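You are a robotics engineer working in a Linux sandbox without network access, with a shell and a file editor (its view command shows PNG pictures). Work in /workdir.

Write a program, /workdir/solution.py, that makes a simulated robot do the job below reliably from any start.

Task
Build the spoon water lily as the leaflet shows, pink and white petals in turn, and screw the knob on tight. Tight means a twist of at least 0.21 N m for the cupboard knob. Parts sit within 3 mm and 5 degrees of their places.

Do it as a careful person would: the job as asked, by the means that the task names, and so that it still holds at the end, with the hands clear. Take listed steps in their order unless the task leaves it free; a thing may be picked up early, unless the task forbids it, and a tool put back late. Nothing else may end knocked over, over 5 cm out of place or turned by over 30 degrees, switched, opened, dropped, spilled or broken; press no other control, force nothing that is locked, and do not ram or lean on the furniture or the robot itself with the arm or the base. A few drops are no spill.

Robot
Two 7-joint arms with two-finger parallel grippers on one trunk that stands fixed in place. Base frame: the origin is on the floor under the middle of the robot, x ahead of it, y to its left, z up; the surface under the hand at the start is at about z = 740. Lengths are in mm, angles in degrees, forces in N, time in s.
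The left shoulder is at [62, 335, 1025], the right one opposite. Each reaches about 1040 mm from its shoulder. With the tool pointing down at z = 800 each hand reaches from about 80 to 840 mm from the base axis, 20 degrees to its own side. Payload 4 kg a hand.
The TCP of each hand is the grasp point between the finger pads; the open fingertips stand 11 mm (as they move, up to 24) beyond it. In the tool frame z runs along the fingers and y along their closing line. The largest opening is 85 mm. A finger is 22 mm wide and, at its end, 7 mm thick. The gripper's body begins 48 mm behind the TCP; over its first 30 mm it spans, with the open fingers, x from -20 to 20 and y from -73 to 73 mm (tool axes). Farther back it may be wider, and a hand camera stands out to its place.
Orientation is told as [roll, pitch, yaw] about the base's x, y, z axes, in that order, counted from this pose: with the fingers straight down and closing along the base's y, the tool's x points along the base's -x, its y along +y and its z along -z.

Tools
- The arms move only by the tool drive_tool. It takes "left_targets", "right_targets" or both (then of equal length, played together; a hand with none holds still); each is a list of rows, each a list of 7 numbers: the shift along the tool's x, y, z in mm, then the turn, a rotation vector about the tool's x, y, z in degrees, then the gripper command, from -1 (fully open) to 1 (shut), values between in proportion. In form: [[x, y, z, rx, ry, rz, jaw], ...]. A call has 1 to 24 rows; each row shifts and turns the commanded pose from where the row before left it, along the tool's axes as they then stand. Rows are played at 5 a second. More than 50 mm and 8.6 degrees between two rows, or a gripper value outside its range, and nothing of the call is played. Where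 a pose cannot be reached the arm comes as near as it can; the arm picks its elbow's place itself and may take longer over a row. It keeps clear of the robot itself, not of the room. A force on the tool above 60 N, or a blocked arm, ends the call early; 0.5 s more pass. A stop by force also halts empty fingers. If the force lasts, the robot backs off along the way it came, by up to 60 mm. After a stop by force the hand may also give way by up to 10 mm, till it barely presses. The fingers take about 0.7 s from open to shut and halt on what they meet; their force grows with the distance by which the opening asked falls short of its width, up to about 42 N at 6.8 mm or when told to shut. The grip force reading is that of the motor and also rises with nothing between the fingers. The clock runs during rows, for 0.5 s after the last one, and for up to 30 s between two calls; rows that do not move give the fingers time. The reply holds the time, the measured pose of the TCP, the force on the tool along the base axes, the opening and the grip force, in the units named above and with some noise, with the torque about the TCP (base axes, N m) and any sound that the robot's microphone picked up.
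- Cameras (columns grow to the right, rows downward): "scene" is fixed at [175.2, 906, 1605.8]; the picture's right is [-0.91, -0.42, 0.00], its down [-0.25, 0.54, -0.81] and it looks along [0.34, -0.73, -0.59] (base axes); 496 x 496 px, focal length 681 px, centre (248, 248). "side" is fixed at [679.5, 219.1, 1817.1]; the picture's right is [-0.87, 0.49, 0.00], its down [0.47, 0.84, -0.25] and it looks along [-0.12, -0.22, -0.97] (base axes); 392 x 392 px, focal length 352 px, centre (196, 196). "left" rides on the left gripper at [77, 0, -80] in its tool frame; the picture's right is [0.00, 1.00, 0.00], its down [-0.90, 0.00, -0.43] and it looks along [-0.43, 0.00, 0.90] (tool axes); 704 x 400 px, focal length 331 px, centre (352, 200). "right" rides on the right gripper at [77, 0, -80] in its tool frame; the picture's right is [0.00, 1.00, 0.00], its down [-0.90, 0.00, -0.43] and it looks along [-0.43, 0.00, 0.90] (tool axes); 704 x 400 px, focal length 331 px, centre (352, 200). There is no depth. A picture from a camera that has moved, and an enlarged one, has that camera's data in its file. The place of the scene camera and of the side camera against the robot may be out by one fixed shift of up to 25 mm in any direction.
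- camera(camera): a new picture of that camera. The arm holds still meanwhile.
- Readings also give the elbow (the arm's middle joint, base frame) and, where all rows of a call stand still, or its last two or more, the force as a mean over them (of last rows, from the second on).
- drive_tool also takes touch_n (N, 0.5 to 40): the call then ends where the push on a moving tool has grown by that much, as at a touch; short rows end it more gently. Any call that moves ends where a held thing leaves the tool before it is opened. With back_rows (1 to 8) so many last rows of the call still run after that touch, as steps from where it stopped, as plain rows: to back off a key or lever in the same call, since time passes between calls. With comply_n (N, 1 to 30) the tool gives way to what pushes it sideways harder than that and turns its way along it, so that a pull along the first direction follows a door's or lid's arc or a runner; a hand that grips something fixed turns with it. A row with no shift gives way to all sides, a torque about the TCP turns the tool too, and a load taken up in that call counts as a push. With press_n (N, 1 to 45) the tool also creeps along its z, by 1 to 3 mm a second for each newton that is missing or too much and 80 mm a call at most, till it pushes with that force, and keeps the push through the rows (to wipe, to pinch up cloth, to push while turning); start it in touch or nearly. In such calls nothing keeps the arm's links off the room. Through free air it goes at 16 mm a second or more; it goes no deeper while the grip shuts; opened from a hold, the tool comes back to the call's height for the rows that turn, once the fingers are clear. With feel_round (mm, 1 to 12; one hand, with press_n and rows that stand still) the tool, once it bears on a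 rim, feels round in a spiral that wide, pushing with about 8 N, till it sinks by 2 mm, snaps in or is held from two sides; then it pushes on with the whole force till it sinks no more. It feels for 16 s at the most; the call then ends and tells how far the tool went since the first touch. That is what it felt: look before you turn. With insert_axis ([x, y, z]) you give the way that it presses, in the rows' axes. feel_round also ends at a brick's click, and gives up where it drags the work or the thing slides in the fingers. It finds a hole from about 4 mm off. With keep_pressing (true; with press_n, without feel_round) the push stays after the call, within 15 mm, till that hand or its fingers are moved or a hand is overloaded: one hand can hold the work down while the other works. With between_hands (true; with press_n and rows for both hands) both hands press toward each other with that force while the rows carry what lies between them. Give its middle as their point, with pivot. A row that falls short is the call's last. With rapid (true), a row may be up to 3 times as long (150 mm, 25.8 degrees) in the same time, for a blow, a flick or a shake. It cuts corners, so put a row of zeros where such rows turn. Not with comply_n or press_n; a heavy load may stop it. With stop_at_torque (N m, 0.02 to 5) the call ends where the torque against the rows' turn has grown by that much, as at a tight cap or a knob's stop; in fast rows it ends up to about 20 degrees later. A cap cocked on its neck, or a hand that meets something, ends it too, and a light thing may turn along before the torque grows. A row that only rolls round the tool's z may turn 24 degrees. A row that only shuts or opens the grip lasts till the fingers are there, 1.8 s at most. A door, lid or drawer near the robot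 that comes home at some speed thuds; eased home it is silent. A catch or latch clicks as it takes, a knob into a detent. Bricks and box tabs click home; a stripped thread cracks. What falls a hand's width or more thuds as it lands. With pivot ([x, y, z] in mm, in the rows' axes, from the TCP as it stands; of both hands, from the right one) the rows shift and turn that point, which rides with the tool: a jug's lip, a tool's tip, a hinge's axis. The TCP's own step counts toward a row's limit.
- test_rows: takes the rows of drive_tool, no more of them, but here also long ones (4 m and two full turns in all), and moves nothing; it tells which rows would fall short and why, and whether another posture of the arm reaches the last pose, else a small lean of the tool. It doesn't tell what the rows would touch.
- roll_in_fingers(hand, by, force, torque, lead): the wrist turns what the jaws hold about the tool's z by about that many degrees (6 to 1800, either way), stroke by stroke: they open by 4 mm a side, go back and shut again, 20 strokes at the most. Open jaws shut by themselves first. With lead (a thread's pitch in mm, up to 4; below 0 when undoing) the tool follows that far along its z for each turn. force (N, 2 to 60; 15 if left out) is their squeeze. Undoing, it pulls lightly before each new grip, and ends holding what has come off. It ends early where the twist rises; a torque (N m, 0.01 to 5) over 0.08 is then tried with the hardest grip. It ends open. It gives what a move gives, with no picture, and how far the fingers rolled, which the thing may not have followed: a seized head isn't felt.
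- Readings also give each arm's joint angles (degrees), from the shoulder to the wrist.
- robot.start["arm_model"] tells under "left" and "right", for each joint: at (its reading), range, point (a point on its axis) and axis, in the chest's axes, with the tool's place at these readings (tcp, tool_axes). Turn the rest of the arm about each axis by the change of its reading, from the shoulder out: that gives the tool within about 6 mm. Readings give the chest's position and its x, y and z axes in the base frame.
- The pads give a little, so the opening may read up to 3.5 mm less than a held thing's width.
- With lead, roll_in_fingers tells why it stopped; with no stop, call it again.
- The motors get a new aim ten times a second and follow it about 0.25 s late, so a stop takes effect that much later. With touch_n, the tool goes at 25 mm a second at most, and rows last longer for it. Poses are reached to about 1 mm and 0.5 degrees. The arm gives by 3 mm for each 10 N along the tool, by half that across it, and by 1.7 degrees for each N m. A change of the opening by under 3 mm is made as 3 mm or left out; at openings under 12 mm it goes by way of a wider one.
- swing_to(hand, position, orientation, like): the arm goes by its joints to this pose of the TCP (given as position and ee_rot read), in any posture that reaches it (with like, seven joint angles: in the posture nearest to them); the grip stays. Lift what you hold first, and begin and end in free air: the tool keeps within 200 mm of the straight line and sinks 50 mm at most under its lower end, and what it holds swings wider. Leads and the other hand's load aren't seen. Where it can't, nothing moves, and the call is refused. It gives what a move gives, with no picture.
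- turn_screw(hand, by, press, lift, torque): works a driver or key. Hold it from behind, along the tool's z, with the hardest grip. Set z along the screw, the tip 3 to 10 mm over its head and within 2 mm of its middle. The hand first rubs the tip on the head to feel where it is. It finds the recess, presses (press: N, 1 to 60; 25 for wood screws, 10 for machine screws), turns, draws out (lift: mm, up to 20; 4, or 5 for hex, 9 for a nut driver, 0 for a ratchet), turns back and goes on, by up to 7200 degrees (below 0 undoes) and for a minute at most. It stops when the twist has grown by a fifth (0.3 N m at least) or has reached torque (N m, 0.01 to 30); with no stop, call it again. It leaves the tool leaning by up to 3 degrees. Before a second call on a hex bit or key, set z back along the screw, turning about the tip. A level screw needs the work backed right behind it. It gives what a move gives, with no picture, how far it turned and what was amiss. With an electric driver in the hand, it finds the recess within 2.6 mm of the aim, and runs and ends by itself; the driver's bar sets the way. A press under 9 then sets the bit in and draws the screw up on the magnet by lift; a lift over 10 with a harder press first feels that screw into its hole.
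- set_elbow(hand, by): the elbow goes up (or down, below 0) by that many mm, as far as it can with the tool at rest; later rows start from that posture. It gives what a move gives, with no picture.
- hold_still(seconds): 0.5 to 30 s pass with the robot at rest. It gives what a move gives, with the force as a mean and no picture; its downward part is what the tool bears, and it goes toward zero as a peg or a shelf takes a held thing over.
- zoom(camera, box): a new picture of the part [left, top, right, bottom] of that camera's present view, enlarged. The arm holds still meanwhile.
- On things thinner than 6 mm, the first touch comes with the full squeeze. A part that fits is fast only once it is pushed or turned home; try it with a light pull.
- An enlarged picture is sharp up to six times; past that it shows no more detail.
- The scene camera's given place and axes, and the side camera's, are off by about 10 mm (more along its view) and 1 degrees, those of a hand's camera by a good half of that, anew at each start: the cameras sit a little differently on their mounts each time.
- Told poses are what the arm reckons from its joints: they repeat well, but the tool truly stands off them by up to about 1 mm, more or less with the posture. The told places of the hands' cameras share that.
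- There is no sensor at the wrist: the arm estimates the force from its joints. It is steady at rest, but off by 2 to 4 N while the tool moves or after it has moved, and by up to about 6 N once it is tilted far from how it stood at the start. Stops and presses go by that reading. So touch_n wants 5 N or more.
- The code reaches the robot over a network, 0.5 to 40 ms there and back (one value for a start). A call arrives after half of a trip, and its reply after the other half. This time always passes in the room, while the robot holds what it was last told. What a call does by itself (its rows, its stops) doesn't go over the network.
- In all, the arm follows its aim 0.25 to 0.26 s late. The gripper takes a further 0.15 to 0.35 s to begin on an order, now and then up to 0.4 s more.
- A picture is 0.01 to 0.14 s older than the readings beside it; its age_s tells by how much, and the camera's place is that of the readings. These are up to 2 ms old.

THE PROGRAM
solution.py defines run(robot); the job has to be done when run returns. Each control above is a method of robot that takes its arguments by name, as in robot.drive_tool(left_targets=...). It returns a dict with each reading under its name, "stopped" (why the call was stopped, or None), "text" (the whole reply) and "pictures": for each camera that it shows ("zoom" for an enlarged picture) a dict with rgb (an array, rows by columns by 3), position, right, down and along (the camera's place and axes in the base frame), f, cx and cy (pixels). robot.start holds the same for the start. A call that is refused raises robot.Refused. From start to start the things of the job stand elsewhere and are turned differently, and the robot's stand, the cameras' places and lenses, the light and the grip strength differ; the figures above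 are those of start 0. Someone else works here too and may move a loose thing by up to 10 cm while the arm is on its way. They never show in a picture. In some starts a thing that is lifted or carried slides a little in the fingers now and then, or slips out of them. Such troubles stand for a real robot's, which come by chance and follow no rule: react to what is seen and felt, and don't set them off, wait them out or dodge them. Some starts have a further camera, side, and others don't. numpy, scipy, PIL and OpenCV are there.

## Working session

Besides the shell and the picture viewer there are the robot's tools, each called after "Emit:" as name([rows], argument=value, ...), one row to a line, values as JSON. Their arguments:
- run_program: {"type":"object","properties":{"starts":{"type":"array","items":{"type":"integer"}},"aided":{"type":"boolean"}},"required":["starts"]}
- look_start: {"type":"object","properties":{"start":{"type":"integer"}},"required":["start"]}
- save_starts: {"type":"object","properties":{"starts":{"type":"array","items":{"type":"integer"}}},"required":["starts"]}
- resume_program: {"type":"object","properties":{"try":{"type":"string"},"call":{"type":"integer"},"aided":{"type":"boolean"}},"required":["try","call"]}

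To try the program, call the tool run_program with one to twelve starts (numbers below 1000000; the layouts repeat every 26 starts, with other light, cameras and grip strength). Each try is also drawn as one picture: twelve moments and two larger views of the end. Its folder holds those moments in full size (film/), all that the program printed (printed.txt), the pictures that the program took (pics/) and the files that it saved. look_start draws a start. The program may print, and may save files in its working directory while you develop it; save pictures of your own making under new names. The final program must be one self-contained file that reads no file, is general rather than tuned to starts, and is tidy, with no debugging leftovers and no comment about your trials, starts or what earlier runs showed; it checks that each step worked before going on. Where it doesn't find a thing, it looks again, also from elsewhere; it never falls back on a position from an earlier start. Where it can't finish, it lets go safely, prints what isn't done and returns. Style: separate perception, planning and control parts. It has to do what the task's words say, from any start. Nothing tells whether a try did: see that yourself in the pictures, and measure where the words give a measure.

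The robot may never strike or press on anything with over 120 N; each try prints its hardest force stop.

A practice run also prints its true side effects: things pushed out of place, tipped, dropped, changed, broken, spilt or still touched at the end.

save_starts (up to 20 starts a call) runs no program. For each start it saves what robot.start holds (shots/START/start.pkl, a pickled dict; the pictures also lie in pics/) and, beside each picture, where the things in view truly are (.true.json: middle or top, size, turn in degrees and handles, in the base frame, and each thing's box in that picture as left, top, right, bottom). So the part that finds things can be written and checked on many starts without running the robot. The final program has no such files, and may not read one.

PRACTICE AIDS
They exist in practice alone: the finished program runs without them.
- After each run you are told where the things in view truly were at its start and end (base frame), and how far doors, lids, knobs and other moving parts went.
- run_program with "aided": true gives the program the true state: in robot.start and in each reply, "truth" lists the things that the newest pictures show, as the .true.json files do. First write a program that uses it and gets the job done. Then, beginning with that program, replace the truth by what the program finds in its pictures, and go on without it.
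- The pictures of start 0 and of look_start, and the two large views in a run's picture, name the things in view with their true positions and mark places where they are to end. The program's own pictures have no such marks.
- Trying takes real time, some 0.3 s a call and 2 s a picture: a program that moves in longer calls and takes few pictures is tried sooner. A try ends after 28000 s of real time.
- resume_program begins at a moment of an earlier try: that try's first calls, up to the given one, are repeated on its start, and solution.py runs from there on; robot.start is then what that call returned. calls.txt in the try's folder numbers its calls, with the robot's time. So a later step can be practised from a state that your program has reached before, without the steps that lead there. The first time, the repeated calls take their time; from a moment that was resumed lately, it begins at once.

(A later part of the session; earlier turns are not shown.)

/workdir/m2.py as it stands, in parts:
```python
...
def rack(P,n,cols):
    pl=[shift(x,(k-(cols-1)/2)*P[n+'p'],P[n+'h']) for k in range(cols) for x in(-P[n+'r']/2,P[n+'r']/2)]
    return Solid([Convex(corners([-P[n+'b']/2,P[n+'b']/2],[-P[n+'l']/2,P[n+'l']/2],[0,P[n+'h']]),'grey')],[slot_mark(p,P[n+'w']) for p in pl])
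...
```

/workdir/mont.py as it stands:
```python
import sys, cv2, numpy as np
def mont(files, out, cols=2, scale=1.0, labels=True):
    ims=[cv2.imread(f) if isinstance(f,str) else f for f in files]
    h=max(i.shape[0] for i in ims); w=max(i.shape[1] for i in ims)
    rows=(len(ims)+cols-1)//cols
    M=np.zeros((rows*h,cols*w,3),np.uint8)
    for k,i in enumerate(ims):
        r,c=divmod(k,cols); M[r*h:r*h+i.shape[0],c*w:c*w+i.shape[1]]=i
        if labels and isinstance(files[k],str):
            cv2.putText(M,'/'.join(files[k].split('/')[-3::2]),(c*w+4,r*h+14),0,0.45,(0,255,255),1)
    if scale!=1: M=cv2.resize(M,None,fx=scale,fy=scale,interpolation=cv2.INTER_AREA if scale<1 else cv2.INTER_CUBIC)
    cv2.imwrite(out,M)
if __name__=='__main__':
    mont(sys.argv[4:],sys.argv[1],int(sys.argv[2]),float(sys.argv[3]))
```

Emit:
run_program(starts=[0,1,2,3])

```text
start 0: the program ran to its end; ended at 1944 s after 1292 calls; force stops 0; side effects: none; picture: runs/031_start0/film.png
truly, at the start (base frame, mm): lily stand middle [654.0, -133.0, 795.0], turned -77.0 degrees; tart tin middle [396.0, -260.0, 748.0], turned -119.0 degrees; large hub middle [503.0, -536.0, 756.0], turned 174.0 degrees; soup spoon middle [414.0, 233.0, 743.0], turned -74.0 degrees; soup spoon middle [589.0, 327.0, 743.0], turned -172.0 degrees; soup spoon middle [501.0, -61.0, 743.0], turned -147.0 degrees; soup spoon middle [524.0, 128.0, 743.0], turned -85.0 degrees; soup spoon middle [662.0, 211.0, 763.0], turned -110.0 degrees; soup spoon middle [759.0, 260.0, 743.0], turned 110.0 degrees; soup spoon middle [822.0, 147.0, 743.0], turned 163.0 degrees; soup spoon middle [736.0, 2.0, 743.0], turned 116.0 degrees; small hub middle [479.0, -406.0, 761.0], turned -51.0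 degrees; teaspoon middle [729.0, -423.0, 760.0], turned -156.0 degrees; teaspoon middle [721.0, -294.0, 760.0], turned -86.0 degrees; teaspoon middle [868.0, -415.0, 742.0], turned 50.0 degrees; teaspoon middle [768.0, -370.0, 742.0], turned 12.0 degrees
truly, at the end (base frame, mm): lily stand middle [654.0, -133.0, 795.0], turned -77.0 degrees; tart tin middle [654.0, -134.0, 770.0], turned -96.0 degrees; large hub middle [653.0, -133.0, 780.0], turned 134.0 degrees; soup spoon middle [605.0, -84.0, 787.0], turned 134.0 degrees; soup spoon middle [654.0, -64.0, 787.0], turned 89.0 degrees; soup spoon middle [603.0, -181.0, 787.0], turned -136.0 degrees; soup spoon middle [652.0, -203.0, 787.0], turned -91.0 degrees; soup spoon middle [701.0, -184.0, 787.0], turned -46.0 degrees; soup spoon middle [584.0, -133.0, 787.0], turned 179.0 degrees; soup spoon middle [703.0, -85.0, 787.0], turned 44.0 degrees; soup spoon middle [723.0, -134.0, 787.0], turned -1.0 degrees; small hub middle [654.0, -133.0, 818.0], turned 14.0 degrees; teaspoon middle [688.0, -167.0, 817.0], turned -46.0 degrees; teaspoon middle [667.0, -86.0, 817.0], turned 74.0 degrees; teaspoon middle [607.0, -145.0, 817.0], turned -166.0 degrees; teaspoon middle [620.0, -97.0, 817.0], turned 134.0 degrees
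[532] Trying again: the pink spoon lies otherwise than it seemed.
[634] Trying again: the white spoon lies otherwise than it seemed.
[742] Trying again: there is less room round the teaspoon than it seemed.
[1289] The lily is built and its knob is tight.

start 1: the program ran to its end; ended at 1556 s after 1099 calls; force stops 0; side effects: none; picture: runs/031_start1/film.png
truly, at the start (base frame, mm): lily stand middle [668.0, -66.0, 795.0], turned 82.0 degrees; tart tin middle [544.0, -219.0, 748.0], turned -93.0 degrees; large hub middle [381.0, -159.0, 756.0], turned 94.0 degrees; soup spoon middle [442.0, 81.0, 743.0], turned -51.0 degrees; soup spoon middle [460.0, 168.0, 743.0], turned -156.0 degrees; soup spoon middle [508.0, -35.0, 743.0], turned 177.0 degrees; soup spoon middle [634.0, 187.0, 763.0], turned -167.0 degrees; soup spoon middle [696.0, 311.0, 743.0], turned 75.0 degrees; soup spoon middle [884.0, 260.0, 743.0], turned -152.0 degrees; soup spoon middle [650.0, 456.0, 743.0], turned -166.0 degrees; soup spoon middle [712.0, 57.0, 743.0], turned 130.0 degrees; small hub middle [558.0, -384.0, 761.0], turned -110.0 degrees; teaspoon middle [656.0, -166.0, 742.0], turned -58.0 degrees; teaspoon middle [568.0, -456.0, 742.0], turned -175.0 degrees; teaspoon middle [769.0, -410.0, 742.0], turned -166.0 degrees; teaspoon middle [337.0, -342.0, 742.0], turned 70.0 degrees
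truly, at the end (base frame, mm): lily stand middle [668.0, -66.0, 795.0], turned 82.0 degrees; tart tin middle [669.0, -66.0, 770.0], turned -78.0 degrees; large hub middle [667.0, -66.0, 780.0], turned 45.0 degrees; soup spoon middle [737.0, -66.0, 787.0], turned 0.0 degrees; soup spoon middle [716.0, -17.0, 787.0], turned 45.0 degrees; soup spoon middle [668.0, -135.0, 787.0], turned -90.0 degrees; soup spoon middle [717.0, -114.0, 787.0], turned -45.0 degrees; soup spoon middle [667.0, 4.0, 787.0], turned 90.0 degrees; soup spoon middle [619.0, -116.0, 787.0], turned -135.0 degrees; soup spoon middle [598.0, -67.0, 787.0], turned -180.0 degrees; soup spoon middle [618.0, -17.0, 787.0], turned 135.0 degrees; small hub middle [668.0, -65.0, 818.0], turned 177.0 degrees; teaspoon middle [656.0, -166.0, 742.0], turned -58.0 degrees; teaspoon middle [646.0, -22.0, 817.0], turned 117.0 degrees; teaspoon middle [643.0, -106.0, 817.0], turned -123.0 degrees; teaspoon middle [620.0, -63.0, 817.0], turned 177.0 degrees
[169] Trying again: the left camera could not be calibrated.
[414] Trying again: the white spoon is no longer where it was.
[653] Trying again: there is less room round the white spoon than it seemed.
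[998] Trying again: the teaspoon is not between the fingers as it should be.
[1028] Trying again: the teaspoon is not between the fingers as it should be.
[1054] Trying again: the teaspoon is not between the fingers as it should be.
[1075] Trying again: there is less room round the teaspoon than it seemed.
[1097] Trying again: the teaspoon is not between the fingers as it should be.
[1098] Stopped: a step keeps failing. Not built in: teaspoon, disc, knob.

start 2: the program ran to its end; ended at 2209 s after 1477 calls; force stops 0; side effects: none; picture: runs/031_start2/film.png
truly, at the start (base frame, mm): lily stand middle [659.0, -71.0, 795.0], turned -118.0 degrees; tart tin middle [523.0, -287.0, 748.0], turned -90.0 degrees; large hub middle [697.0, -465.0, 756.0], turned 25.0 degrees; soup spoon middle [605.0, 354.0, 743.0], turned -7.0 degrees; soup spoon middle [781.0, 222.0, 743.0], turned -26.0 degrees; soup spoon middle [698.0, 305.0, 743.0], turned -89.0 degrees; soup spoon middle [693.0, 61.0, 743.0], turned 68.0 degrees; soup spoon middle [833.0, 288.0, 743.0], turned 61.0 degrees; soup spoon middle [344.0, 362.0, 743.0], turned -61.0 degrees; soup spoon middle [648.0, 181.0, 767.0], turned -8.0 degrees; soup spoon middle [461.0, 92.0, 743.0], turned -148.0 degrees; small hub middle [551.0, -419.0, 761.0], turned 43.0 degrees; teaspoon middle [369.0, 17.0, 742.0], turned -82.0 degrees; teaspoon middle [479.0, -132.0, 742.0], turned 132.0 degrees; teaspoon middle [710.0, -213.0, 760.0], turned -106.0 degrees; teaspoon middle [926.0, -342.0, 742.0], turned -126.0 degrees
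truly, at the end (base frame, mm): lily stand middle [659.0, -71.0, 795.0], turned -118.0 degrees; tart tin middle [658.0, -72.0, 770.0], turned -91.0 degrees; large hub middle [659.0, -71.0, 780.0], turned 0.0 degrees; soup spoon middle [728.0, -71.0, 787.0], turned 0.0 degrees; soup spoon middle [708.0, -120.0, 787.0], turned -45.0 degrees; soup spoon middle [658.0, -1.0, 787.0], turned 90.0 degrees; soup spoon middle [610.0, -121.0, 787.0], turned -135.0 degrees; soup spoon middle [660.0, -140.0, 787.0], turned -90.0 degrees; soup spoon middle [610.0, -22.0, 787.0], turned 135.0 degrees; soup spoon middle [589.0, -71.0, 787.0], turned -180.0 degrees; soup spoon middle [707.0, -21.0, 787.0], turned 45.0 degrees; small hub middle [658.0, -71.0, 818.0], turned 151.0 degrees; teaspoon middle [617.0, -96.0, 817.0], turned -149.0 degrees; teaspoon middle [701.0, -95.0, 817.0], turned -29.0 degrees; teaspoon middle [700.0, -46.0, 817.0], turned 31.0 degrees; teaspoon middle [658.0, -22.0, 817.0], turned 91.0 degrees
[185] Trying again: the large hub is no longer where it was.
[216] Trying again: a swing was stopped: stopped (right hand): the held thing left the tool; the commanded pose is n
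[563] Trying again: the pink spoon is not between the fingers as it should be.
[591] Trying again: the white spoon is not between the fingers as it should be.
[653] Trying again: the white spoon lies otherwise than it seemed.
[717] Trying again: there is less room round the pink spoon than it seemed.
[770] Trying again: the pink spoon is no longer where it was.
[838] Trying again: the white spoon is not between the fingers as it should be.
[864] Trying again: the white spoon is not between the fingers as it should be.
[881] Trying again: the white spoon lies otherwise than it seemed.
[1175] Trying again: the teaspoon is not between the fingers as it should be.
[1196] Trying again: there is less room round the teaspoon than it seemed.
[1475] The lily is built and its knob is tight.

start 3: the program ran to its end; ended at 1377 s after 1042 calls; force stops 0; side effects: none; picture: runs/031_start3/film.png
truly, at the start (base frame, mm): lily stand middle [387.0, 89.0, 795.0], turned -146.0 degrees; tart tin middle [452.0, -273.0, 748.0], turned -110.0 degrees; large hub middle [481.0, -502.0, 756.0], turned 8.0 degrees; soup spoon middle [397.0, 357.0, 743.0], turned -73.0 degrees; soup spoon middle [715.0, 1.0, 743.0], turned 177.0 degrees; soup spoon middle [446.0, 227.0, 743.0], turned 5.0 degrees; soup spoon middle [774.0, 233.0, 743.0], turned 66.0 degrees; soup spoon middle [660.0, 295.0, 761.0], turned -101.0 degrees; soup spoon middle [682.0, 205.0, 767.0], turned 0.0 degrees; soup spoon middle [557.0, 247.0, 743.0], turned -81.0 degrees; soup spoon middle [653.0, -102.0, 743.0], turned -51.0 degrees; small hub middle [694.0, -457.0, 761.0], turned 68.0 degrees; teaspoon middle [565.0, -146.0, 742.0], turned -98.0 degrees; teaspoon middle [669.0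, -365.0, 760.0], turned 131.0 degrees; teaspoon middle [290.0, -311.0, 742.0], turned -45.0 degrees; teaspoon middle [635.0, -443.0, 742.0], turned -171.0 degrees
truly, at the end (base frame, mm): lily stand middle [387.0, 89.0, 795.0], turned -146.0 degrees; tart tin middle [387.0, 90.0, 770.0], turned -126.0 degrees; large hub middle [386.0, 89.0, 780.0], turned 1.0 degrees; soup spoon middle [338.0, 39.0, 787.0], turned -134.0 degrees; soup spoon middle [317.0, 89.0, 787.0], turned -179.0 degrees; soup spoon middle [435.0, 138.0, 787.0], turned 46.0 degrees; soup spoon middle [385.0, 158.0, 787.0], turned 91.0 degrees; soup spoon middle [436.0, 40.0, 787.0], turned -44.0 degrees; soup spoon middle [456.0, 89.0, 787.0], turned 1.0 degrees; soup spoon middle [337.0, 138.0, 787.0], turned 136.0 degrees; soup spoon middle [387.0, 19.0, 787.0], turned -89.0 degrees; small hub middle [386.0, 90.0, 818.0], turned -165.0 degrees; teaspoon middle [398.0, 137.0, 817.0], turned 75.0 degrees; teaspoon middle [672.0, -363.0, 760.0], turned 143.0 degrees; teaspoon middle [433.0, 103.0, 817.0], turned 15.0 degrees; teaspoon middle [374.0, 43.0, 817.0], turned -105.0 degrees
[167] Trying again: a move was stopped: stopped in row 4 (right hand): the held thing left the tool; the commanded p
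[530] Trying again: a move was stopped: stopped in row 3 (left hand): the held thing left the tool; the commanded po
[532] Trying again: a move was stopped: stopped in row 1 (left hand): the held thing left the tool; the commanded po
[592] Trying again: there is less room round the pink spoon than it seemed.
[616] Trying again: the pink spoon is not between the fingers as it should be.
[960] Trying again: the teaspoon is not between the fingers as it should be.
[980] Trying again: there is less room round the teaspoon than it seemed.
[1003] Trying again: the teaspoon is not between the fingers as it should be.
[1023] Trying again: there is less room round the teaspoon than it seemed.
[1041] Trying again: the teaspoon is not between the fingers as it should be.
[1042] Stopped: a step keeps failing. Not built in: teaspoon, disc, knob.
```

```bash
cd /workdir; python lg.py runs/031*
```

```text
== runs/031_start0
  cal tilt27.8 True d=[-3.12 -4.39 -3.66] r=[-0.3 0.6 -0.2] miss (6, (0.34)) 
  cal tilt22.7 True d=[-7.17 0.19 -6.68] r=[ 0.1 -0.4 -0.5] miss (6, (0.25)) 
     111 147s survey missing [] cpu46
111 l tin (395,-259) t0 p21 l33 sN c0.1 in[-0.3,-0.4,-1.6] ok.61[-0.3,-0.8,-1.5|0.2]
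153 r large (503,-536) t0 p-0 l0 sN c0.3 ch.84[-0.2,-0.1,0.1|-0.0,-0.2,-7.6] in[-0.3,0.2,-0.6] ok.82[-0.5,0.1,-0.0|0.3]
192 r pink (520,172) t22 p5 l27 s6 c0.4 in[-0.4,0.1,-0.7] ok.79[-1.4,-0.0,0.7|2.3]
241 l white (401,274) t24 p5 l29 s3 c0.7 in[-0.8,-0.2,-0.3] ok.81[-1.5,-0.2,0.7|2.5]
288 l pink (775,219) t23 p10 l33 s4 c0.6 ch.75[-1.7,-0.2,1.9|0.0,2.5,0.1] T in[-0.4,0.4,1.4] ok.82[-0.8,0.5,1.4|2.9]
335 l pink (630,333) t24 p15 l39 s2 c0.9
     358 512s REFUSED swing_to it found no way there; nothing moved from [ 0.9 18.4 -4.6 118.6 85.1 9.9 85.5] [612.7 329.6 967.6] {'position': array([ 719.04, 282.46, 1005.06]), 'orientation':
     358 512s REFUSED swing_to it found no way there; nothing moved from [ 0.9 18.4 -4.6 118.6 85.1 9.9 85.5] [612.7 329.6 967.6] {'position': array([680.28, 319.42, 995.31]), 'orientation': a T in[-0.1,-0.6,0.5] ok.76[0.0,-0.2,0.7|1.2]
383 r white (537,-35) t22 p15 l37 s5 c1.5 me.75[1.5,-1.2,1.7|-0.0,-0.0,-0.4] in[-0.5,-0.7,-0.7] ok.79[-1.4,-0.6,0.9|2.6]
429 l white (678,250) t14 p-15 l3 s7 c3.6 in[-0.3,-0.7,-1.1] ok.81[-0.4,-0.6,-0.8|0.9]
477 l pink (754,-38) t24 p5 l29 RELAY w10 s0 c0.9
     521 740s look_over [497.79 -0.03 750.97] missing [] 
     521 740s put_down [438.7 0.3 740.2] yaw0.3 tilt14.3 [] 
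521 r pink (438,0) t14 p5 l19 s0 c0.7 close_in!.82
     532 759s PRINT Trying again: the pink spoon lies otherwise than it seemed.
533 r pink (438,-0) t22 p5 l27 s0 c0.7 in[-0.1,-0.1,-1.0] ok.79[-1.6,-0.1,0.6|2.7]
577 l white (862,135) t22 p10 l35 RELAY w10 s1 c2.3 ch.70[-0.3,1.2,-0.1|3.5,0.2,-1.8]
     623 880s look_over [492.94 12.58 750.97] missing [] 
     623 880s put_down [451.7 -28. 740.1] yaw44.6 tilt13.0 [] 
623 r white (451,-28) t13 p5 l18 s1 c0.7 close_in!.83
     634 901s PRINT Trying again: the white spoon lies otherwise than it seemed.
635 r white (451,-29) t22 p-0 l22 s1 c1.3 in[-0.1,-0.1,-1.5] ok.78[-1.3,-0.0,0.1|2.6]
686 r small (479,-406) t0 p-0 l0 sN c0.0 ch.84[-0.6,-1.2,-0.3|-0.2,0.0,-6.8] T in[-0.1,-0.5,-1.6] ok.82[-0.1,-0.7,-0.9|0.1]
730 r teaspoon (579,-551) t28 p-0 l28 s2 c0.9
     742 1038s PRINT Trying again: there is less room round the teaspoon than it seemed.
743 r teaspoon (506,-300) t28 p-0 l28 s4 c1.0 T in[0.1,-0.6,-1.6] ok.78[0.1,0.1,-0.9|1.7]
786 r teaspoon (580,-550) t28 p-5 l23 s2 c1.6 in[-0.5,0.5,-1.7] ok.76[-1.4,0.3,-0.5|1.8]
826 r teaspoon (721,-267) t6 p5 l4 s5 c1.6 T in[-0.3,-0.3,-0.9] ok.78[-1.0,0.3,0.1|1.9]
873 r teaspoon (756,-412) t2 p-0 l2 s3 c0.9 ch.75[0.8,0.1,-0.8|0.4,-2.6,2.3] ch.74[-0.8,-0.1,0.6|-1.7,2.5,-2.7] in[-0.5,0.3,-0.9] ok.77[-1.2,0.2,0.3|2.4]
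918 r teaspoon (847,-440) t27 p-60 l33 RELAY w8 s0 c2.4
     945 1311s REFUSED swing_to it found no way there; nothing moved from [ -19.1 55.3 0.8 25.5 -31.3 76.8 -105.7] [ 835.6 -438. 1070.3] {'position': array([ 757.76, -250.53, 1013.82]), 'orient
     968 1346s look_over [494.18 0.91 751.75] missing [] 
     968 1346s put_down [447.8 0.9 745.6] yaw0.3 tilt29.2 [] 
968 r teaspoon (447,0) t29 p-0 l29 s1 c0.6 cl.79[2.5,-0.3,-2.8|-1.0,-1.7,-0.3] in[-0.3,0.4,-1.7] ok.78[-1.6,0.4,-0.1|2.3]
1009 r teaspoon (735,-375) t30 p-30 l8 RELAY w8 s0 c1.7
     1051 1453s look_over [493.65 -0.06 750.81] missing [] 
     1051 1453s put_down [446.4 -0. 744.2] yaw0.2 tilt28.8 [] 
1051 r teaspoon (446,-0) t29 p-0 l29 s0 c0.6 in[-0.1,-0.6,-1.6] ok.74[-1.6,-0.6,0.1|2.4]
1093 r disc (807,-509) t0 p-10 l20 sN c0.5 in[-0.4,-0.0,-0.7] ok.79[-0.4,-0.1,0.2|0.9]
1139 r knob (538,-196) t0 p-9 l10 RELAY w31 sN c0.7
     1178 1619s look_over [481.06 0.4 753.58] missing [] 
     1178 1619s put_down [481.1 0.3 740.5] yaw0.4 tilt0.0 [] 
1178 r knob (481,0) t0 p-0 l0 sN c0.0 ch.64[0.1,-0.9,0.7|-1.4,1.2,2.6]
     1222 1673s look_over [481.13 0.63 754.15] missing [] 
     1222 1673s put_down [480.5 1.8 740.1] yaw-0.3 tilt0.0 [] 
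1222 r knob (480,1) t0 p-0 l0 sN c0.0 ch.61[0.0,-0.7,0.5|-1.4,0.9,2.5] T in[0.3,-0.9,-0.0]
     1265 call roll_in_fingers {} stopped: None {'fingers rolled': 810.0, 'strokes': 6} [653.8, -133.2, 880.7] [-2.2, 0.7, 0.1] 45.6 [-0.06, -0.26, 0.02]
     1266 call roll_in_fingers {} stopped: None {'fingers rolled': 720.0, 'strokes': 5} [653.2, -133.4, 880.0] [-1.5, 0.9, 0.5] 45.6 [-0.02, -0.22, -0.04]
     1267 call roll_in_fingers {} stopped: the twist at the wrist rose to the torque asked for {'fingers rolled': 631.0, 'strokes': 6} [653.5, -133.1, 878.2] [-2.9, 2.6, -1.0] 45.6 [-0.23, -0.4, 0.0]
     1269 call drive_tool {'stop_at_torque': 0.25} stopped: stopped in row 3 (right hand): the torque grew by the amount asked {'stopped in row 3 (right hand)': 'the torque grew by the amount asked; the commanded pose is now the measured one'} [
     1272 1923s try_twist -0.038 before -0.008 after 0.042 d=[ 0. -0. -0.1] r=[-0. 0. 0.2] 
     1274 call drive_tool {'stop_at_torque': 0.25} stopped: stopped in row 3 (right hand): the torque grew by the amount asked {'stopped in row 3 (right hand)': 'the torque grew by the amount asked; the commanded pose is now the measured one'} [
     1277 1930s try_twist -0.078 before 0.042 after 0.046 d=[ 0.05 0.09 -0.1 ] r=[-0. 0. 0.1] 
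     1279 call drive_tool {'stop_at_torque': 0.25} stopped: stopped in row 3 (right hand): the torque grew by the amount asked {'stopped in row 3 (right hand)': 'the torque grew by the amount asked; the commanded pose is now the measured one'} [
     1282 1936s try_twist -0.059 before 0.046 after 0.069 d=[ 0. -0. -0.2] r=[-0. 0. 0.1]  ok.36[-0.2,0.6,-0.1|0.4]
     1289 1944s PRINT The lily is built and its knob is tight.
     1289 1944s END cpu 108
== runs/031_start1
  cal tilt28.7 True d=[ -2.66 4.24 -10.76] r=[-0.2 -0.3 -0.3] miss (6, (0.24)) 
  cal tilt6.7 False d=[0. 0. 0.] r=[0. 0. 0.] miss (6, (0.9)) 
  cal tilt7.0 False d=[0. 0. 0.] r=[0. 0. 0.] miss (6, (0.81)) 
  cal tilt7.1 False d=[0. 0. 0.] r=[0. 0. 0.] miss (6, (0.88)) 
  cal tilt7.1 False d=[0. 0. 0.] r=[0. 0. 0.] miss (6, (0.83)) 
     169 276s PRINT Trying again: the left camera could not be calibrated.
  cal tilt6.7 False d=[0. 0. 0.] r=[0. 0. 0.] miss (6, (0.92)) 
  cal tilt22.9 True d=[-5.72 -5.11 4.47] r=[-0.5 0.2 0.2] miss (6, (0.45)) 
     276 419s survey missing [] cpu42
276 l tin (544,-218) t0 p21 l33 sN c0.1 in[0.8,0.7,-2.8] ok.61[0.6,0.4,-0.8|0.2]
320 l large (381,-159) t0 p-9 l10 sN c0.3 ch.84[-0.5,0.2,0.1|0.1,0.2,-7.6] in[0.9,0.3,-0.8] ok.83[1.1,0.3,-0.1|0.4]
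361 l pink (738,22) t24 p5 l29 s3 c0.4 in[-0.6,0.4,-0.7] ok.80[-1.1,0.3,0.4|2.6]
407 r white (414,110) t13 p5 l18 s6 c0.7
     414 636s PRINT Trying again: the white spoon is no longer where it was.
415 r white (413,115) t21 p-0 l21 s0 c0.6 in[0.5,-0.1,-0.3] ok.82[0.2,-0.2,-0.3|0.8]
465 r pink (499,185) t22 p-0 l22 s1 c0.7 in[-0.3,-0.4,-1.0] ok.81[0.1,-0.3,-1.0|0.3]
508 r pink (673,196) t16 p5 l20 s7 c0.8
     529 796s REFUSED swing_to it found no way there; nothing moved from [ 45.2 59.2 -2. 23.5 12.9 76.9 146. ] [646.7 187.2 995.9] {'position': array([676.52, 11.78, 986.97]), 'orientation': a me.74[-0.7,-2.3,0.1|-0.0,-0.0,0.3] in[0.3,0.8,-1.2] ok.78[1.0,0.6,-0.8|0.4]
553 l white (692,469) t26 p-0 l25 s4 c1.3 in[0.3,0.4,-0.7] ok.78[-0.5,0.3,0.6|2.6]
595 l pink (921,279) t24 p15 l38 s5 c1.5 in[-0.3,0.9,-0.0] ok.80[-1.1,0.6,1.0|2.5]
638 l white (686,269) t23 p5 l28 s2 c1.6
     653 956s PRINT Trying again: there is less room round the white spoon than it seemed.
654 l white (685,270) t22 p5 l27 s2 c2.0 in[-0.7,0.1,-0.7] ok.80[-0.9,0.4,0.7|2.5]
700 r white (551,-35) t24 p15 l38 s6 c2.6 in[-0.4,0.2,-0.8] ok.80[-1.4,0.6,1.0|2.4]
746 r small (558,-383) t0 p-0 l0 sN c0.0 in[-0.0,1.1,-1.3] ok.82[-0.3,0.4,0.1|0.1]
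781 r teaspoon (325,-373) t27 p5 l32 s3 c0.4 in[-0.3,-0.9,-1.5] ok.80[-0.4,-0.5,0.1|1.6]
830 r teaspoon (800,-404) t26 p-0 l26 s4 c0.5 ch.76[-0.7,-1.1,-0.1|-3.3,0.7,-0.8] in[-0.6,0.5,-2.1] ok.80[1.1,0.3,-0.8|1.6]
879 r teaspoon (476,-454) t28 p5 l33 s5 c0.5 in[0.1,0.4,-3.4] ok.77[1.1,0.6,-2.2|1.5]
925 r teaspoon (601,-453) t28 p10 l38 s2 c0.7 in[0.7,-0.3,-2.6] ok.81[0.8,0.4,-1.5|1.9]
977 r teaspoon (626,-335) t3 p-5 l7 RELAY w28 s1 c2.4
     998 1426s PRINT Trying again: the teaspoon is not between the fingers as it should be.
     1008 1434s look_over [ 654.04 -357.27 773.65] missing [] 
1008 r teaspoon (627,-336) t4 p-15 l19 RELAY w28 s0 c2.1 cl.81[-2.7,-0.4,-1.5|-1.0,3.6,-0.3]
     1028 1467s PRINT Trying again: the teaspoon is not between the fingers as it should be.
     1038 1474s look_over [ 654.87 -359.07 773.15] missing [] 
1038 r teaspoon (628,-336) t5 p-25 l30 RELAY w28 s0 c2.5
     1052 call drive_tool {} stopped: stopped in row 1 (right hand): the held thing left the tool {'stopped in row 1 (right hand)': 'the held thing left the tool; the commanded pose is now the measured one'} [644.8, -350.2, 794.1] [1.5, 1.2, 0.1
     1054 1502s PRINT Trying again: the teaspoon is not between the fingers as it should be.
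     1065 1511s look_over [ 653.67 -358.47 773.47] missing [] 
1065 r teaspoon (636,-336) t7 p-5 l12 s0 c2.7
     1075 1526s PRINT Trying again: there is less room round the teaspoon than it seemed.
1076 r teaspoon (631,-335) t1 p-15 l14 RELAY w28 s0 c2.1
     1097 1555s PRINT Trying again: the teaspoon is not between the fingers as it should be.
     1098 1556s PRINT Stopped: a step keeps failing. Not built in: teaspoon, disc, knob.
     1098 1556s END cpu 106
== runs/031_start2
  cal tilt28.4 True d=[-2.18 2.62 10.37] r=[-0.3 -0.5 -0.5] miss (6, (0.27)) 
  cal tilt22.7 False d=[0. 0. 0.] r=[0. 0. 0.] miss (4, (0.28)) 
  cal tilt23.1 True d=[ 1.55 -7.76 -2.79] r=[-0.6 0.5 -0. ] miss (6, (0.39)) 
     132 191s survey missing [] cpu49
132 l tin (523,-286) t0 p0 l33 sN c0.1 in[-0.4,-0.7,-2.8] ok.64[-0.7,-1.0,-1.1|0.1]
174 r large (696,-464) t0 p-0 l0 sN c0.3 close_in!.08
     185 294s PRINT Trying again: the large hub is no longer where it was.
     195 301s look_over [ 697.12 -464.67 752.79] missing [] 
195 r large (791,-472) t0 p-9 l10 sN c0.3 ch.85[0.9,-0.4,0.0|0.2,0.0,-6.9]
     216 call swing_to {} stopped: stopped (right hand): the held thing left the tool {'heard': 'thud', 'stopped (right hand)': 'the held thing left the tool; the commanded pose is now the measured one'} [795.8, -475.1, 1003.4] [-0.4, 0.2, 0.7]
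     216 330s PRINT Trying again: a swing was stopped: stopped (right hand): the held thing left the tool; the commanded pose is now the measured one.
     225 336s look_over [ 802.69 -475.76 750. ] missing [] 
225 r large (804,-487) t0 p-9 l10 sN c0.4 ch.84[1.3,0.6,-0.2|-0.1,0.0,-6.4] in[0.5,1.5,-0.7] ok.84[0.7,1.2,0.1|0.4]
264 l pink (322,399) t23 p5 l28 s3 c0.7 T in[0.1,-0.3,-0.2] ok.80[-1.4,-0.1,0.8|2.7]
311 l white (698,349) t24 p5 l29 s2 c0.4 in[-0.1,0.1,-0.8] ok.80[-1.1,0.0,0.8|2.6]
356 r pink (498,115) t23 p-0 l23 s1 c1.2 in[0.1,0.4,-0.8] ok.81[1.1,0.4,-1.2|0.6]
401 l white (609,189) t4 p-0 l3 s4 c1.6 T in[0.7,0.1,-0.7] ok.83[1.1,-0.0,-0.6|0.6]
451 l pink (742,243) t23 p-25 l2 RELAY w10 s5 c1.0 ch.82[0.8,0.0,-1.7|0.3,-1.6,-0.6] ch.82[-1.4,0.1,2.4|0.4,3.1,0.2]
     495 712s look_over [496.97 10.5 751.57] missing [] 
     495 712s put_down [437.8 10.2 740.2] yaw-0.0 tilt15.7 [] 
495 r pink (437,10) t16 p5 l21 s7 c0.7 in[0.3,-0.3,-0.8] ok.81[-1.6,-0.2,1.1|3.2]
540 l pink (677,20) t23 p-15 l8 RELAY w38 s5 c1.9
     563 808s PRINT Trying again: the pink spoon is not between the fingers as it should be.
     573 815s look_over [699.54 76.18 752.56] missing [] 
573 l white (563,358) t21 p-10 l19 RELAY w10 s0 c3.3
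     591 842s PRINT Trying again: the white spoon is not between the fingers as it should be.
     601 850s look_over [622.42 351.87 751.72] missing [] 
601 l white (811,250) t22 p-50 l28 RELAY w10 s0 c1.8
     642 905s look_over [491.89 23.2 750.82] missing [] 
     642 905s put_down [451.2 -18.2 740.2] yaw44.9 tilt14.0 [] cpu3
642 r white (451,-18) t14 p5 l19 s6 c0.7 close_in!.83
     653 928s PRINT Trying again: the white spoon lies otherwise than it seemed.
654 r white (449,-18) t22 p10 l32 s6 c1.1 in[0.3,0.9,-0.2] ok.82[0.1,1.1,-0.0|1.6]
702 l pink (679,19) t22 p-15 l8 RELAY w38 s5 c2.6
     717 1012s PRINT Trying again: there is less room round the pink spoon than it seemed.
718 r pink (679,19) t24 p-45 l23 RELAY w38 s5 c3.4
     746 1055s REFUSED swing_to it found no way there; nothing moved from [ 23.9 56.9 2.1 31.5 -22.5 75.8 -132.6] [707.6 66.1 985.2] {'position': array([606.7 , 45.87, 964.11]), 'orientation': 
     767 1090s look_over [497.66 1.31 751.09] missing [] 
     767 1090s put_down [440.5 1.7 740.1] yaw-0.3 tilt12.9 [] 
767 r pink (440,1) t13 p5 l18 s5 c0.4
     770 1095s PRINT Trying again: the pink spoon is no longer where it was.
771 r pink (437,1) t22 p-0 l22 s5 c0.5 T in[-0.2,0.6,-0.6] ok.82[-0.2,0.4,-0.2|0.9]
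818 l white (567,346) t24 p-5 l20 RELAY w38 s0 c2.4
     838 1193s PRINT Trying again: the white spoon is not between the fingers as it should be.
     848 1202s look_over [623.8 373.11 751.53] missing [] 
848 l white (569,347) t16 p-15 l1 RELAY w38 s0 c2.4
     864 1226s PRINT Trying again: the white spoon is not between the fingers as it should be.
     874 1234s look_over [622.85 372.15 751.65] missing [] 
874 l white (570,354) t10 p-15 l5 s0 c3.2 close_in!.77
     881 1252s PRINT Trying again: the white spoon lies otherwise than it seemed.
882 l white (568,350) t24 p-15 l10 s0 c2.4 me.74[1.7,0.8,-0.3|0.0,0.0,-0.0] in[0.4,-0.3,-0.7] ok.82[1.2,-0.0,-1.2|0.9]
925 r small (551,-416) t0 p-0 l0 sN c0.3 ch.84[0.2,1.0,0.2|-0.2,0.1,7.8] T ch.82[-0.1,-0.1,-5.8|-0.1,0.2,-0.1] in[0.8,0.8,-0.3] ok.83[0.9,0.5,0.3|0.1]
974 r teaspoon (500,-157) t28 p5 l33 s4 c0.5 in[0.7,-0.0,-1.6] ok.79[0.3,-0.0,-0.6|1.8]
1018 r teaspoon (363,49) t28 p5 l33 s2 c0.4 in[-0.8,0.2,-1.0] ok.79[-2.0,0.1,-0.1|2.4]
1061 r teaspoon (573,-271) t28 p-0 l28 s3 c0.5 in[-0.1,0.7,-1.3] ok.74[-1.6,0.6,0.4|2.6]
1109 r teaspoon (314,-266) t26 p10 l36 s1 c1.5 in[-0.1,0.1,-1.3] ok.79[0.2,0.5,-0.7|1.6]
1156 r teaspoon (717,-185) t0 p-5 l5 RELAY w28 s0 c2.7
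     1175 1634s PRINT Trying again: the teaspoon is not between the fingers as it should be.
     1185 1641s look_over [ 707.6 -220.95 774.38] missing [] 
1185 r teaspoon (717,-186) t4 p-0 l4 s5 c1.7 cl.82[-2.3,0.0,-3.5|-0.3,2.9,-0.1]
     1196 1664s PRINT Trying again: there is less room round the teaspoon than it seemed.
1197 r teaspoon (944,-314) t29 p-0 l33 RELAY w8 s0 c2.0 ch.80[-0.5,3.8,-0.3|10.2,0.4,-0.5]
     1222 1698s REFUSED swing_to it found no way there; nothing moved from [ -5. 55.4 2.6 24.6 -19.5 61.7 -118.5] [ 910.5 -331.3 1086.9] {'position': array([ 720.34, -83.65, 1021.58]), 'orientat
     1243 1728s look_over [480.6 13.72 751.73] missing [] 
     1243 1728s put_down [479.4 -33.1 744. ] yaw89.1 tilt28.0 [] 
1243 r teaspoon (479,-33) t28 p5 l33 s0 c0.4 in[0.7,-0.3,-1.1] ok.75[-1.4,-0.2,1.2|2.9]
1283 r teaspoon (719,-185) t1 p5 l4 RELAY w28 s5 c2.7
     1327 1838s look_over [480.42 13.91 750.96] missing [] 
     1327 1838s put_down [480.2 -34. 744.1] yaw94.1 tilt30.0 [] 
1327 r teaspoon (480,-34) t30 p-0 l30 s5 c0.5 in[0.4,-0.5,-1.4] ok.81[0.7,-0.4,-0.8|1.0]
1371 r disc (810,-345) t0 p-9 l10 sN c0.3 me.68[0.8,-1.6,-0.7|0.1,0.0,0.1] in[-0.1,-0.2,-1.1] ok.83[-0.4,-0.3,-0.9|0.5]
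1419 r knob (528,-111) t0 p-0 l0 sN c0.0 in[0.4,0.4,0.3]
     1451 call roll_in_fingers {} stopped: None {'fingers rolled': 850.0, 'strokes': 6} [657.8, -71.3, 882.1] [-0.5, 1.4, 0.3] 47.3 [-0.31, -0.06, -0.12]
     1452 call roll_in_fingers {} stopped: None {'fingers rolled': 720.0, 'strokes': 5} [657.6, -71.2, 879.1] [0.3, 1.3, 0.5] 47.3 [-0.15, 0.12, -0.22]
     1453 call roll_in_fingers {} stopped: the twist at the wrist rose to the torque asked for {'fingers rolled': 604.0, 'strokes': 6} [658.1, -71.4, 876.9] [0.2, 1.5, -0.3] 46.7 [-0.34, -0.07, -0.16]
     1455 call drive_tool {'stop_at_torque': 0.25} stopped: stopped in row 2 (right hand): the torque grew by the amount asked {'stopped in row 2 (right hand)': 'the torque grew by the amount asked; the commanded pose is now the measured one'} [
     1458 2187s try_twist -0.123 before 0.147 after 0.187 d=[ 0.1 0.02 -0.1 ] r=[-0. 0. 0.1] 
     1460 call drive_tool {'stop_at_torque': 0.25} stopped: stopped in row 3 (right hand): the torque grew by the amount asked {'stopped in row 3 (right hand)': 'the torque grew by the amount asked; the commanded pose is now the measured one'} [
     1463 2194s try_twist -0.088 before 0.187 after 0.268 d=[ 0. 0. -0.1] r=[-0. -0. 0.4] 
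     1465 call drive_tool {'stop_at_torque': 0.25} stopped: stopped in row 2 (right hand): the torque grew by the amount asked {'stopped in row 2 (right hand)': 'the torque grew by the amount asked; the commanded pose is now the measured one'} [
     1468 2200s try_twist -0.052 before 0.268 after 0.258 d=[ 0.02 -0.1 -0.1 ] r=[0.1 0. 0.3]  ok.68[-0.3,0.1,1.1|2.1]
     1475 2209s PRINT The lily is built and its knob is tight.
     1475 2209s END cpu 138
== runs/031_start3
  cal tilt28.2 True d=[ 1.17 -3.31 -10.02] r=[-0.4 -0.3 -0.6] miss (6, (0.25)) 
  cal tilt0.8 True d=[-2.14 -0.72 9.73] r=[-0.7 -0. -0.2] miss (5, (0.53)) 
     103 148s survey missing [] cpu45
103 l tin (452,-273) t0 p28 l33 sN c0.1 ch.58[0.6,-0.4,0.6|-0.7,-0.3,-1.5] ch.59[-0.3,-0.0,-0.2|-0.2,0.2,-0.0] in[-0.1,1.4,-2.4] ok.59[0.0,0.4,-1.1|0.3]
144 r large (481,-503) t0 p-0 l0 sN c0.3
     167 call drive_tool {} stopped: stopped in row 4 (right hand): the held thing left the tool {'stopped in row 4 (right hand)': 'the held thing left the tool; the commanded pose is now the measured one'} [480.4, -501.5, 904.0] [-0.6, -0.7, -
     167 268s PRINT Trying again: a move was stopped: stopped in row 4 (right hand): the held thing left the tool; the commanded pose is now the measured one.
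     176 274s look_over [ 480.5 -501.05 750. ] missing [] 
176 r large (483,-502) t0 p-0 l0 sN c0.0 ch.83[-0.0,-0.1,-1.1|-0.3,-0.0,-4.1] in[-0.3,-0.2,-0.5] ok.83[-0.4,-0.2,0.2|0.1]
213 r pink (626,-67) t22 p5 l27 s6 c0.4 in[-0.5,0.1,-0.0] ok.80[-1.1,0.0,0.8|2.2]
255 r pink (757,-0) t22 p5 l27 s4 c0.4 T in[0.1,-0.6,-0.5] ok.80[-1.3,-0.6,1.0|2.6]
297 r white (550,290) t25 p5 l30 s3 c0.4 T in[-0.3,-0.1,-0.5] ok.80[-1.7,-0.5,0.9|2.7]
336 l white (666,333) t2 p5 l5 s7 c0.7 T in[-0.2,0.0,-0.6] ok.83[0.5,-0.1,-0.9|0.3]
383 l white (402,223) t23 p5 l28 s1 c0.4 T in[0.1,-0.9,-0.6] ok.82[0.5,-0.4,-0.7|0.5]
423 l white (386,398) t24 p5 l29 s5 c0.4 T in[0.6,0.4,-0.7] ok.83[-0.1,0.2,-0.1|1.4]
462 l pink (641,206) t4 p-0 l5 s0 c1.0 T in[-0.1,-0.1,-0.9] ok.82[0.1,-0.1,-0.6|0.7]
507 l pink (755,192) t22 p-0 l26 RELAY w10 s2 c1.8
     530 call drive_tool {} stopped: stopped in row 3 (left hand): the held thing left the tool {'heard': 'thud', 'stopped in row 3 (left hand)': 'the held thing left the tool; the commanded pose is now the measured one'} [760.8, 217.7, 811.3] 
     530 736s PRINT Trying again: a move was stopped: stopped in row 3 (left hand): the held thing left the tool; the commanded pose is now the measured one.
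     532 call drive_tool {} stopped: stopped in row 1 (left hand): the held thing left the tool {'stopped in row 1 (left hand)': 'the held thing left the tool; the commanded pose is now the measured one'} [762.3, 217.9, 831.8] [-0.8, -0.9, 2.4]
     532 738s PRINT Trying again: a move was stopped: stopped in row 1 (left hand): the held thing left the tool; the commanded pose is now the measured one.
     582 777s survey missing [] cpu8
582 l pink (746,158) t23 p-15 l8 RELAY w38 s2 c2.5
     592 799s PRINT Trying again: there is less room round the pink spoon than it seemed.
593 l pink (745,159) t23 p-25 l2 RELAY w38 s2 c3.0
     616 838s PRINT Trying again: the pink spoon is not between the fingers as it should be.
     626 847s look_over [768.69 212.81 751.97] missing [] 
626 l pink (735,167) t23 p-15 l9 s2 c3.2 T in[-0.2,0.1,-0.8] ok.83[0.3,0.2,-1.2|0.3]
662 r small (695,-457) t0 p-0 l0 sN c0.3 ch.84[1.2,0.9,-0.0|-0.4,-0.3,-7.7] in[-0.2,-0.2,-1.2] ok.83[-0.2,-0.2,-0.8|0.0]
705 r teaspoon (267,-289) t26 p5 l31 s4 c0.4 in[-0.3,0.0,-1.8] ok.78[0.2,-0.1,-0.8|1.4]
745 r teaspoon (570,-114) t27 p5 l32 s5 c0.4 T in[-0.1,0.6,-1.5] ok.79[0.7,0.3,-0.9|1.3]
794 r teaspoon (845,-536) t28 p-0 l28 s1 c0.5 T in[0.4,0.1,-1.2] ok.78[-1.4,0.6,0.3|2.6]
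841 l teaspoon (632,21) t29 p-0 l29 s0 c0.8 T in[-0.9,0.5,-0.9] ok.73[-2.0,0.5,0.8|2.6]
890 r teaspoon (668,-441) t30 p10 l40 s2 c1.4 cl.81[1.9,-2.7,-0.9|-0.3,-1.1,1.8] in[-0.4,0.3,-1.7] ok.80[0.2,0.1,-0.8|2.0]
938 r teaspoon (686,-385) t3 p-5 l3 RELAY w28 s3 c2.4
     960 1267s PRINT Trying again: the teaspoon is not between the fingers as it should be.
     970 1274s look_over [ 662.56 -358.53 772.86] missing [] 
970 r teaspoon (687,-385) t4 p-0 l3 s3 c1.7
     980 1287s PRINT Trying again: there is less room round the teaspoon than it seemed.
981 r teaspoon (689,-388) t2 p-15 l13 RELAY w28 s3 c2.0
     1003 1325s PRINT Trying again: the teaspoon is not between the fingers as it should be.
     1013 1333s look_over [ 665.05 -356.45 772.26] missing [] 
1013 r teaspoon (692,-379) t6 p-0 l6 s3 c2.8
     1023 1351s PRINT Trying again: there is less room round the teaspoon than it seemed.
1024 r teaspoon (695,-382) t1 p-15 l16 RELAY w28 s3 c2.4
     1041 1375s PRINT Trying again: the teaspoon is not between the fingers as it should be.
     1042 1377s PRINT Stopped: a step keeps failing. Not built in: teaspoon, disc, knob.
     1042 1377s END cpu 106
```

```bash
cd /workdir
python - <<'EOF'
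import cv2
a=cv2.imread('runs/031_start0/film.png'); cv2.imwrite('v/m.jpg',a[600:])
EOF
ls runs/031_start1/fit_09[89]* runs/031_start1/fit_10* runs/031_start3/fit_09[4-9]* runs/031_start2/fit_05[4-9]*; python mont.py v/m2.jpg 3 0.6 runs/031_start1/fit_09[89]* runs/031_start1/fit_10[0-5]* runs/031_start3/fit_09[4-9]* runs/031_start2/fit_05[5-9]* runs/031_start2/fit_08[2-7]*
```

```text
runs/031_start1/fit_0989_close_in.jpg
runs/031_start1/fit_1019_close_in.jpg
runs/031_start1/fit_1049_close_in.jpg
runs/031_start1/fit_1075_close_in.jpg
runs/031_start1/fit_1088_close_in.jpg
runs/031_start2/fit_0540_confirm.jpg
runs/031_start2/fit_0554_close_in.jpg
runs/031_start2/fit_0583_close_in.jpg
runs/031_start3/fit_0951_close_in.jpg
runs/031_start3/fit_0980_close_in.jpg
runs/031_start3/fit_0994_close_in.jpg
```

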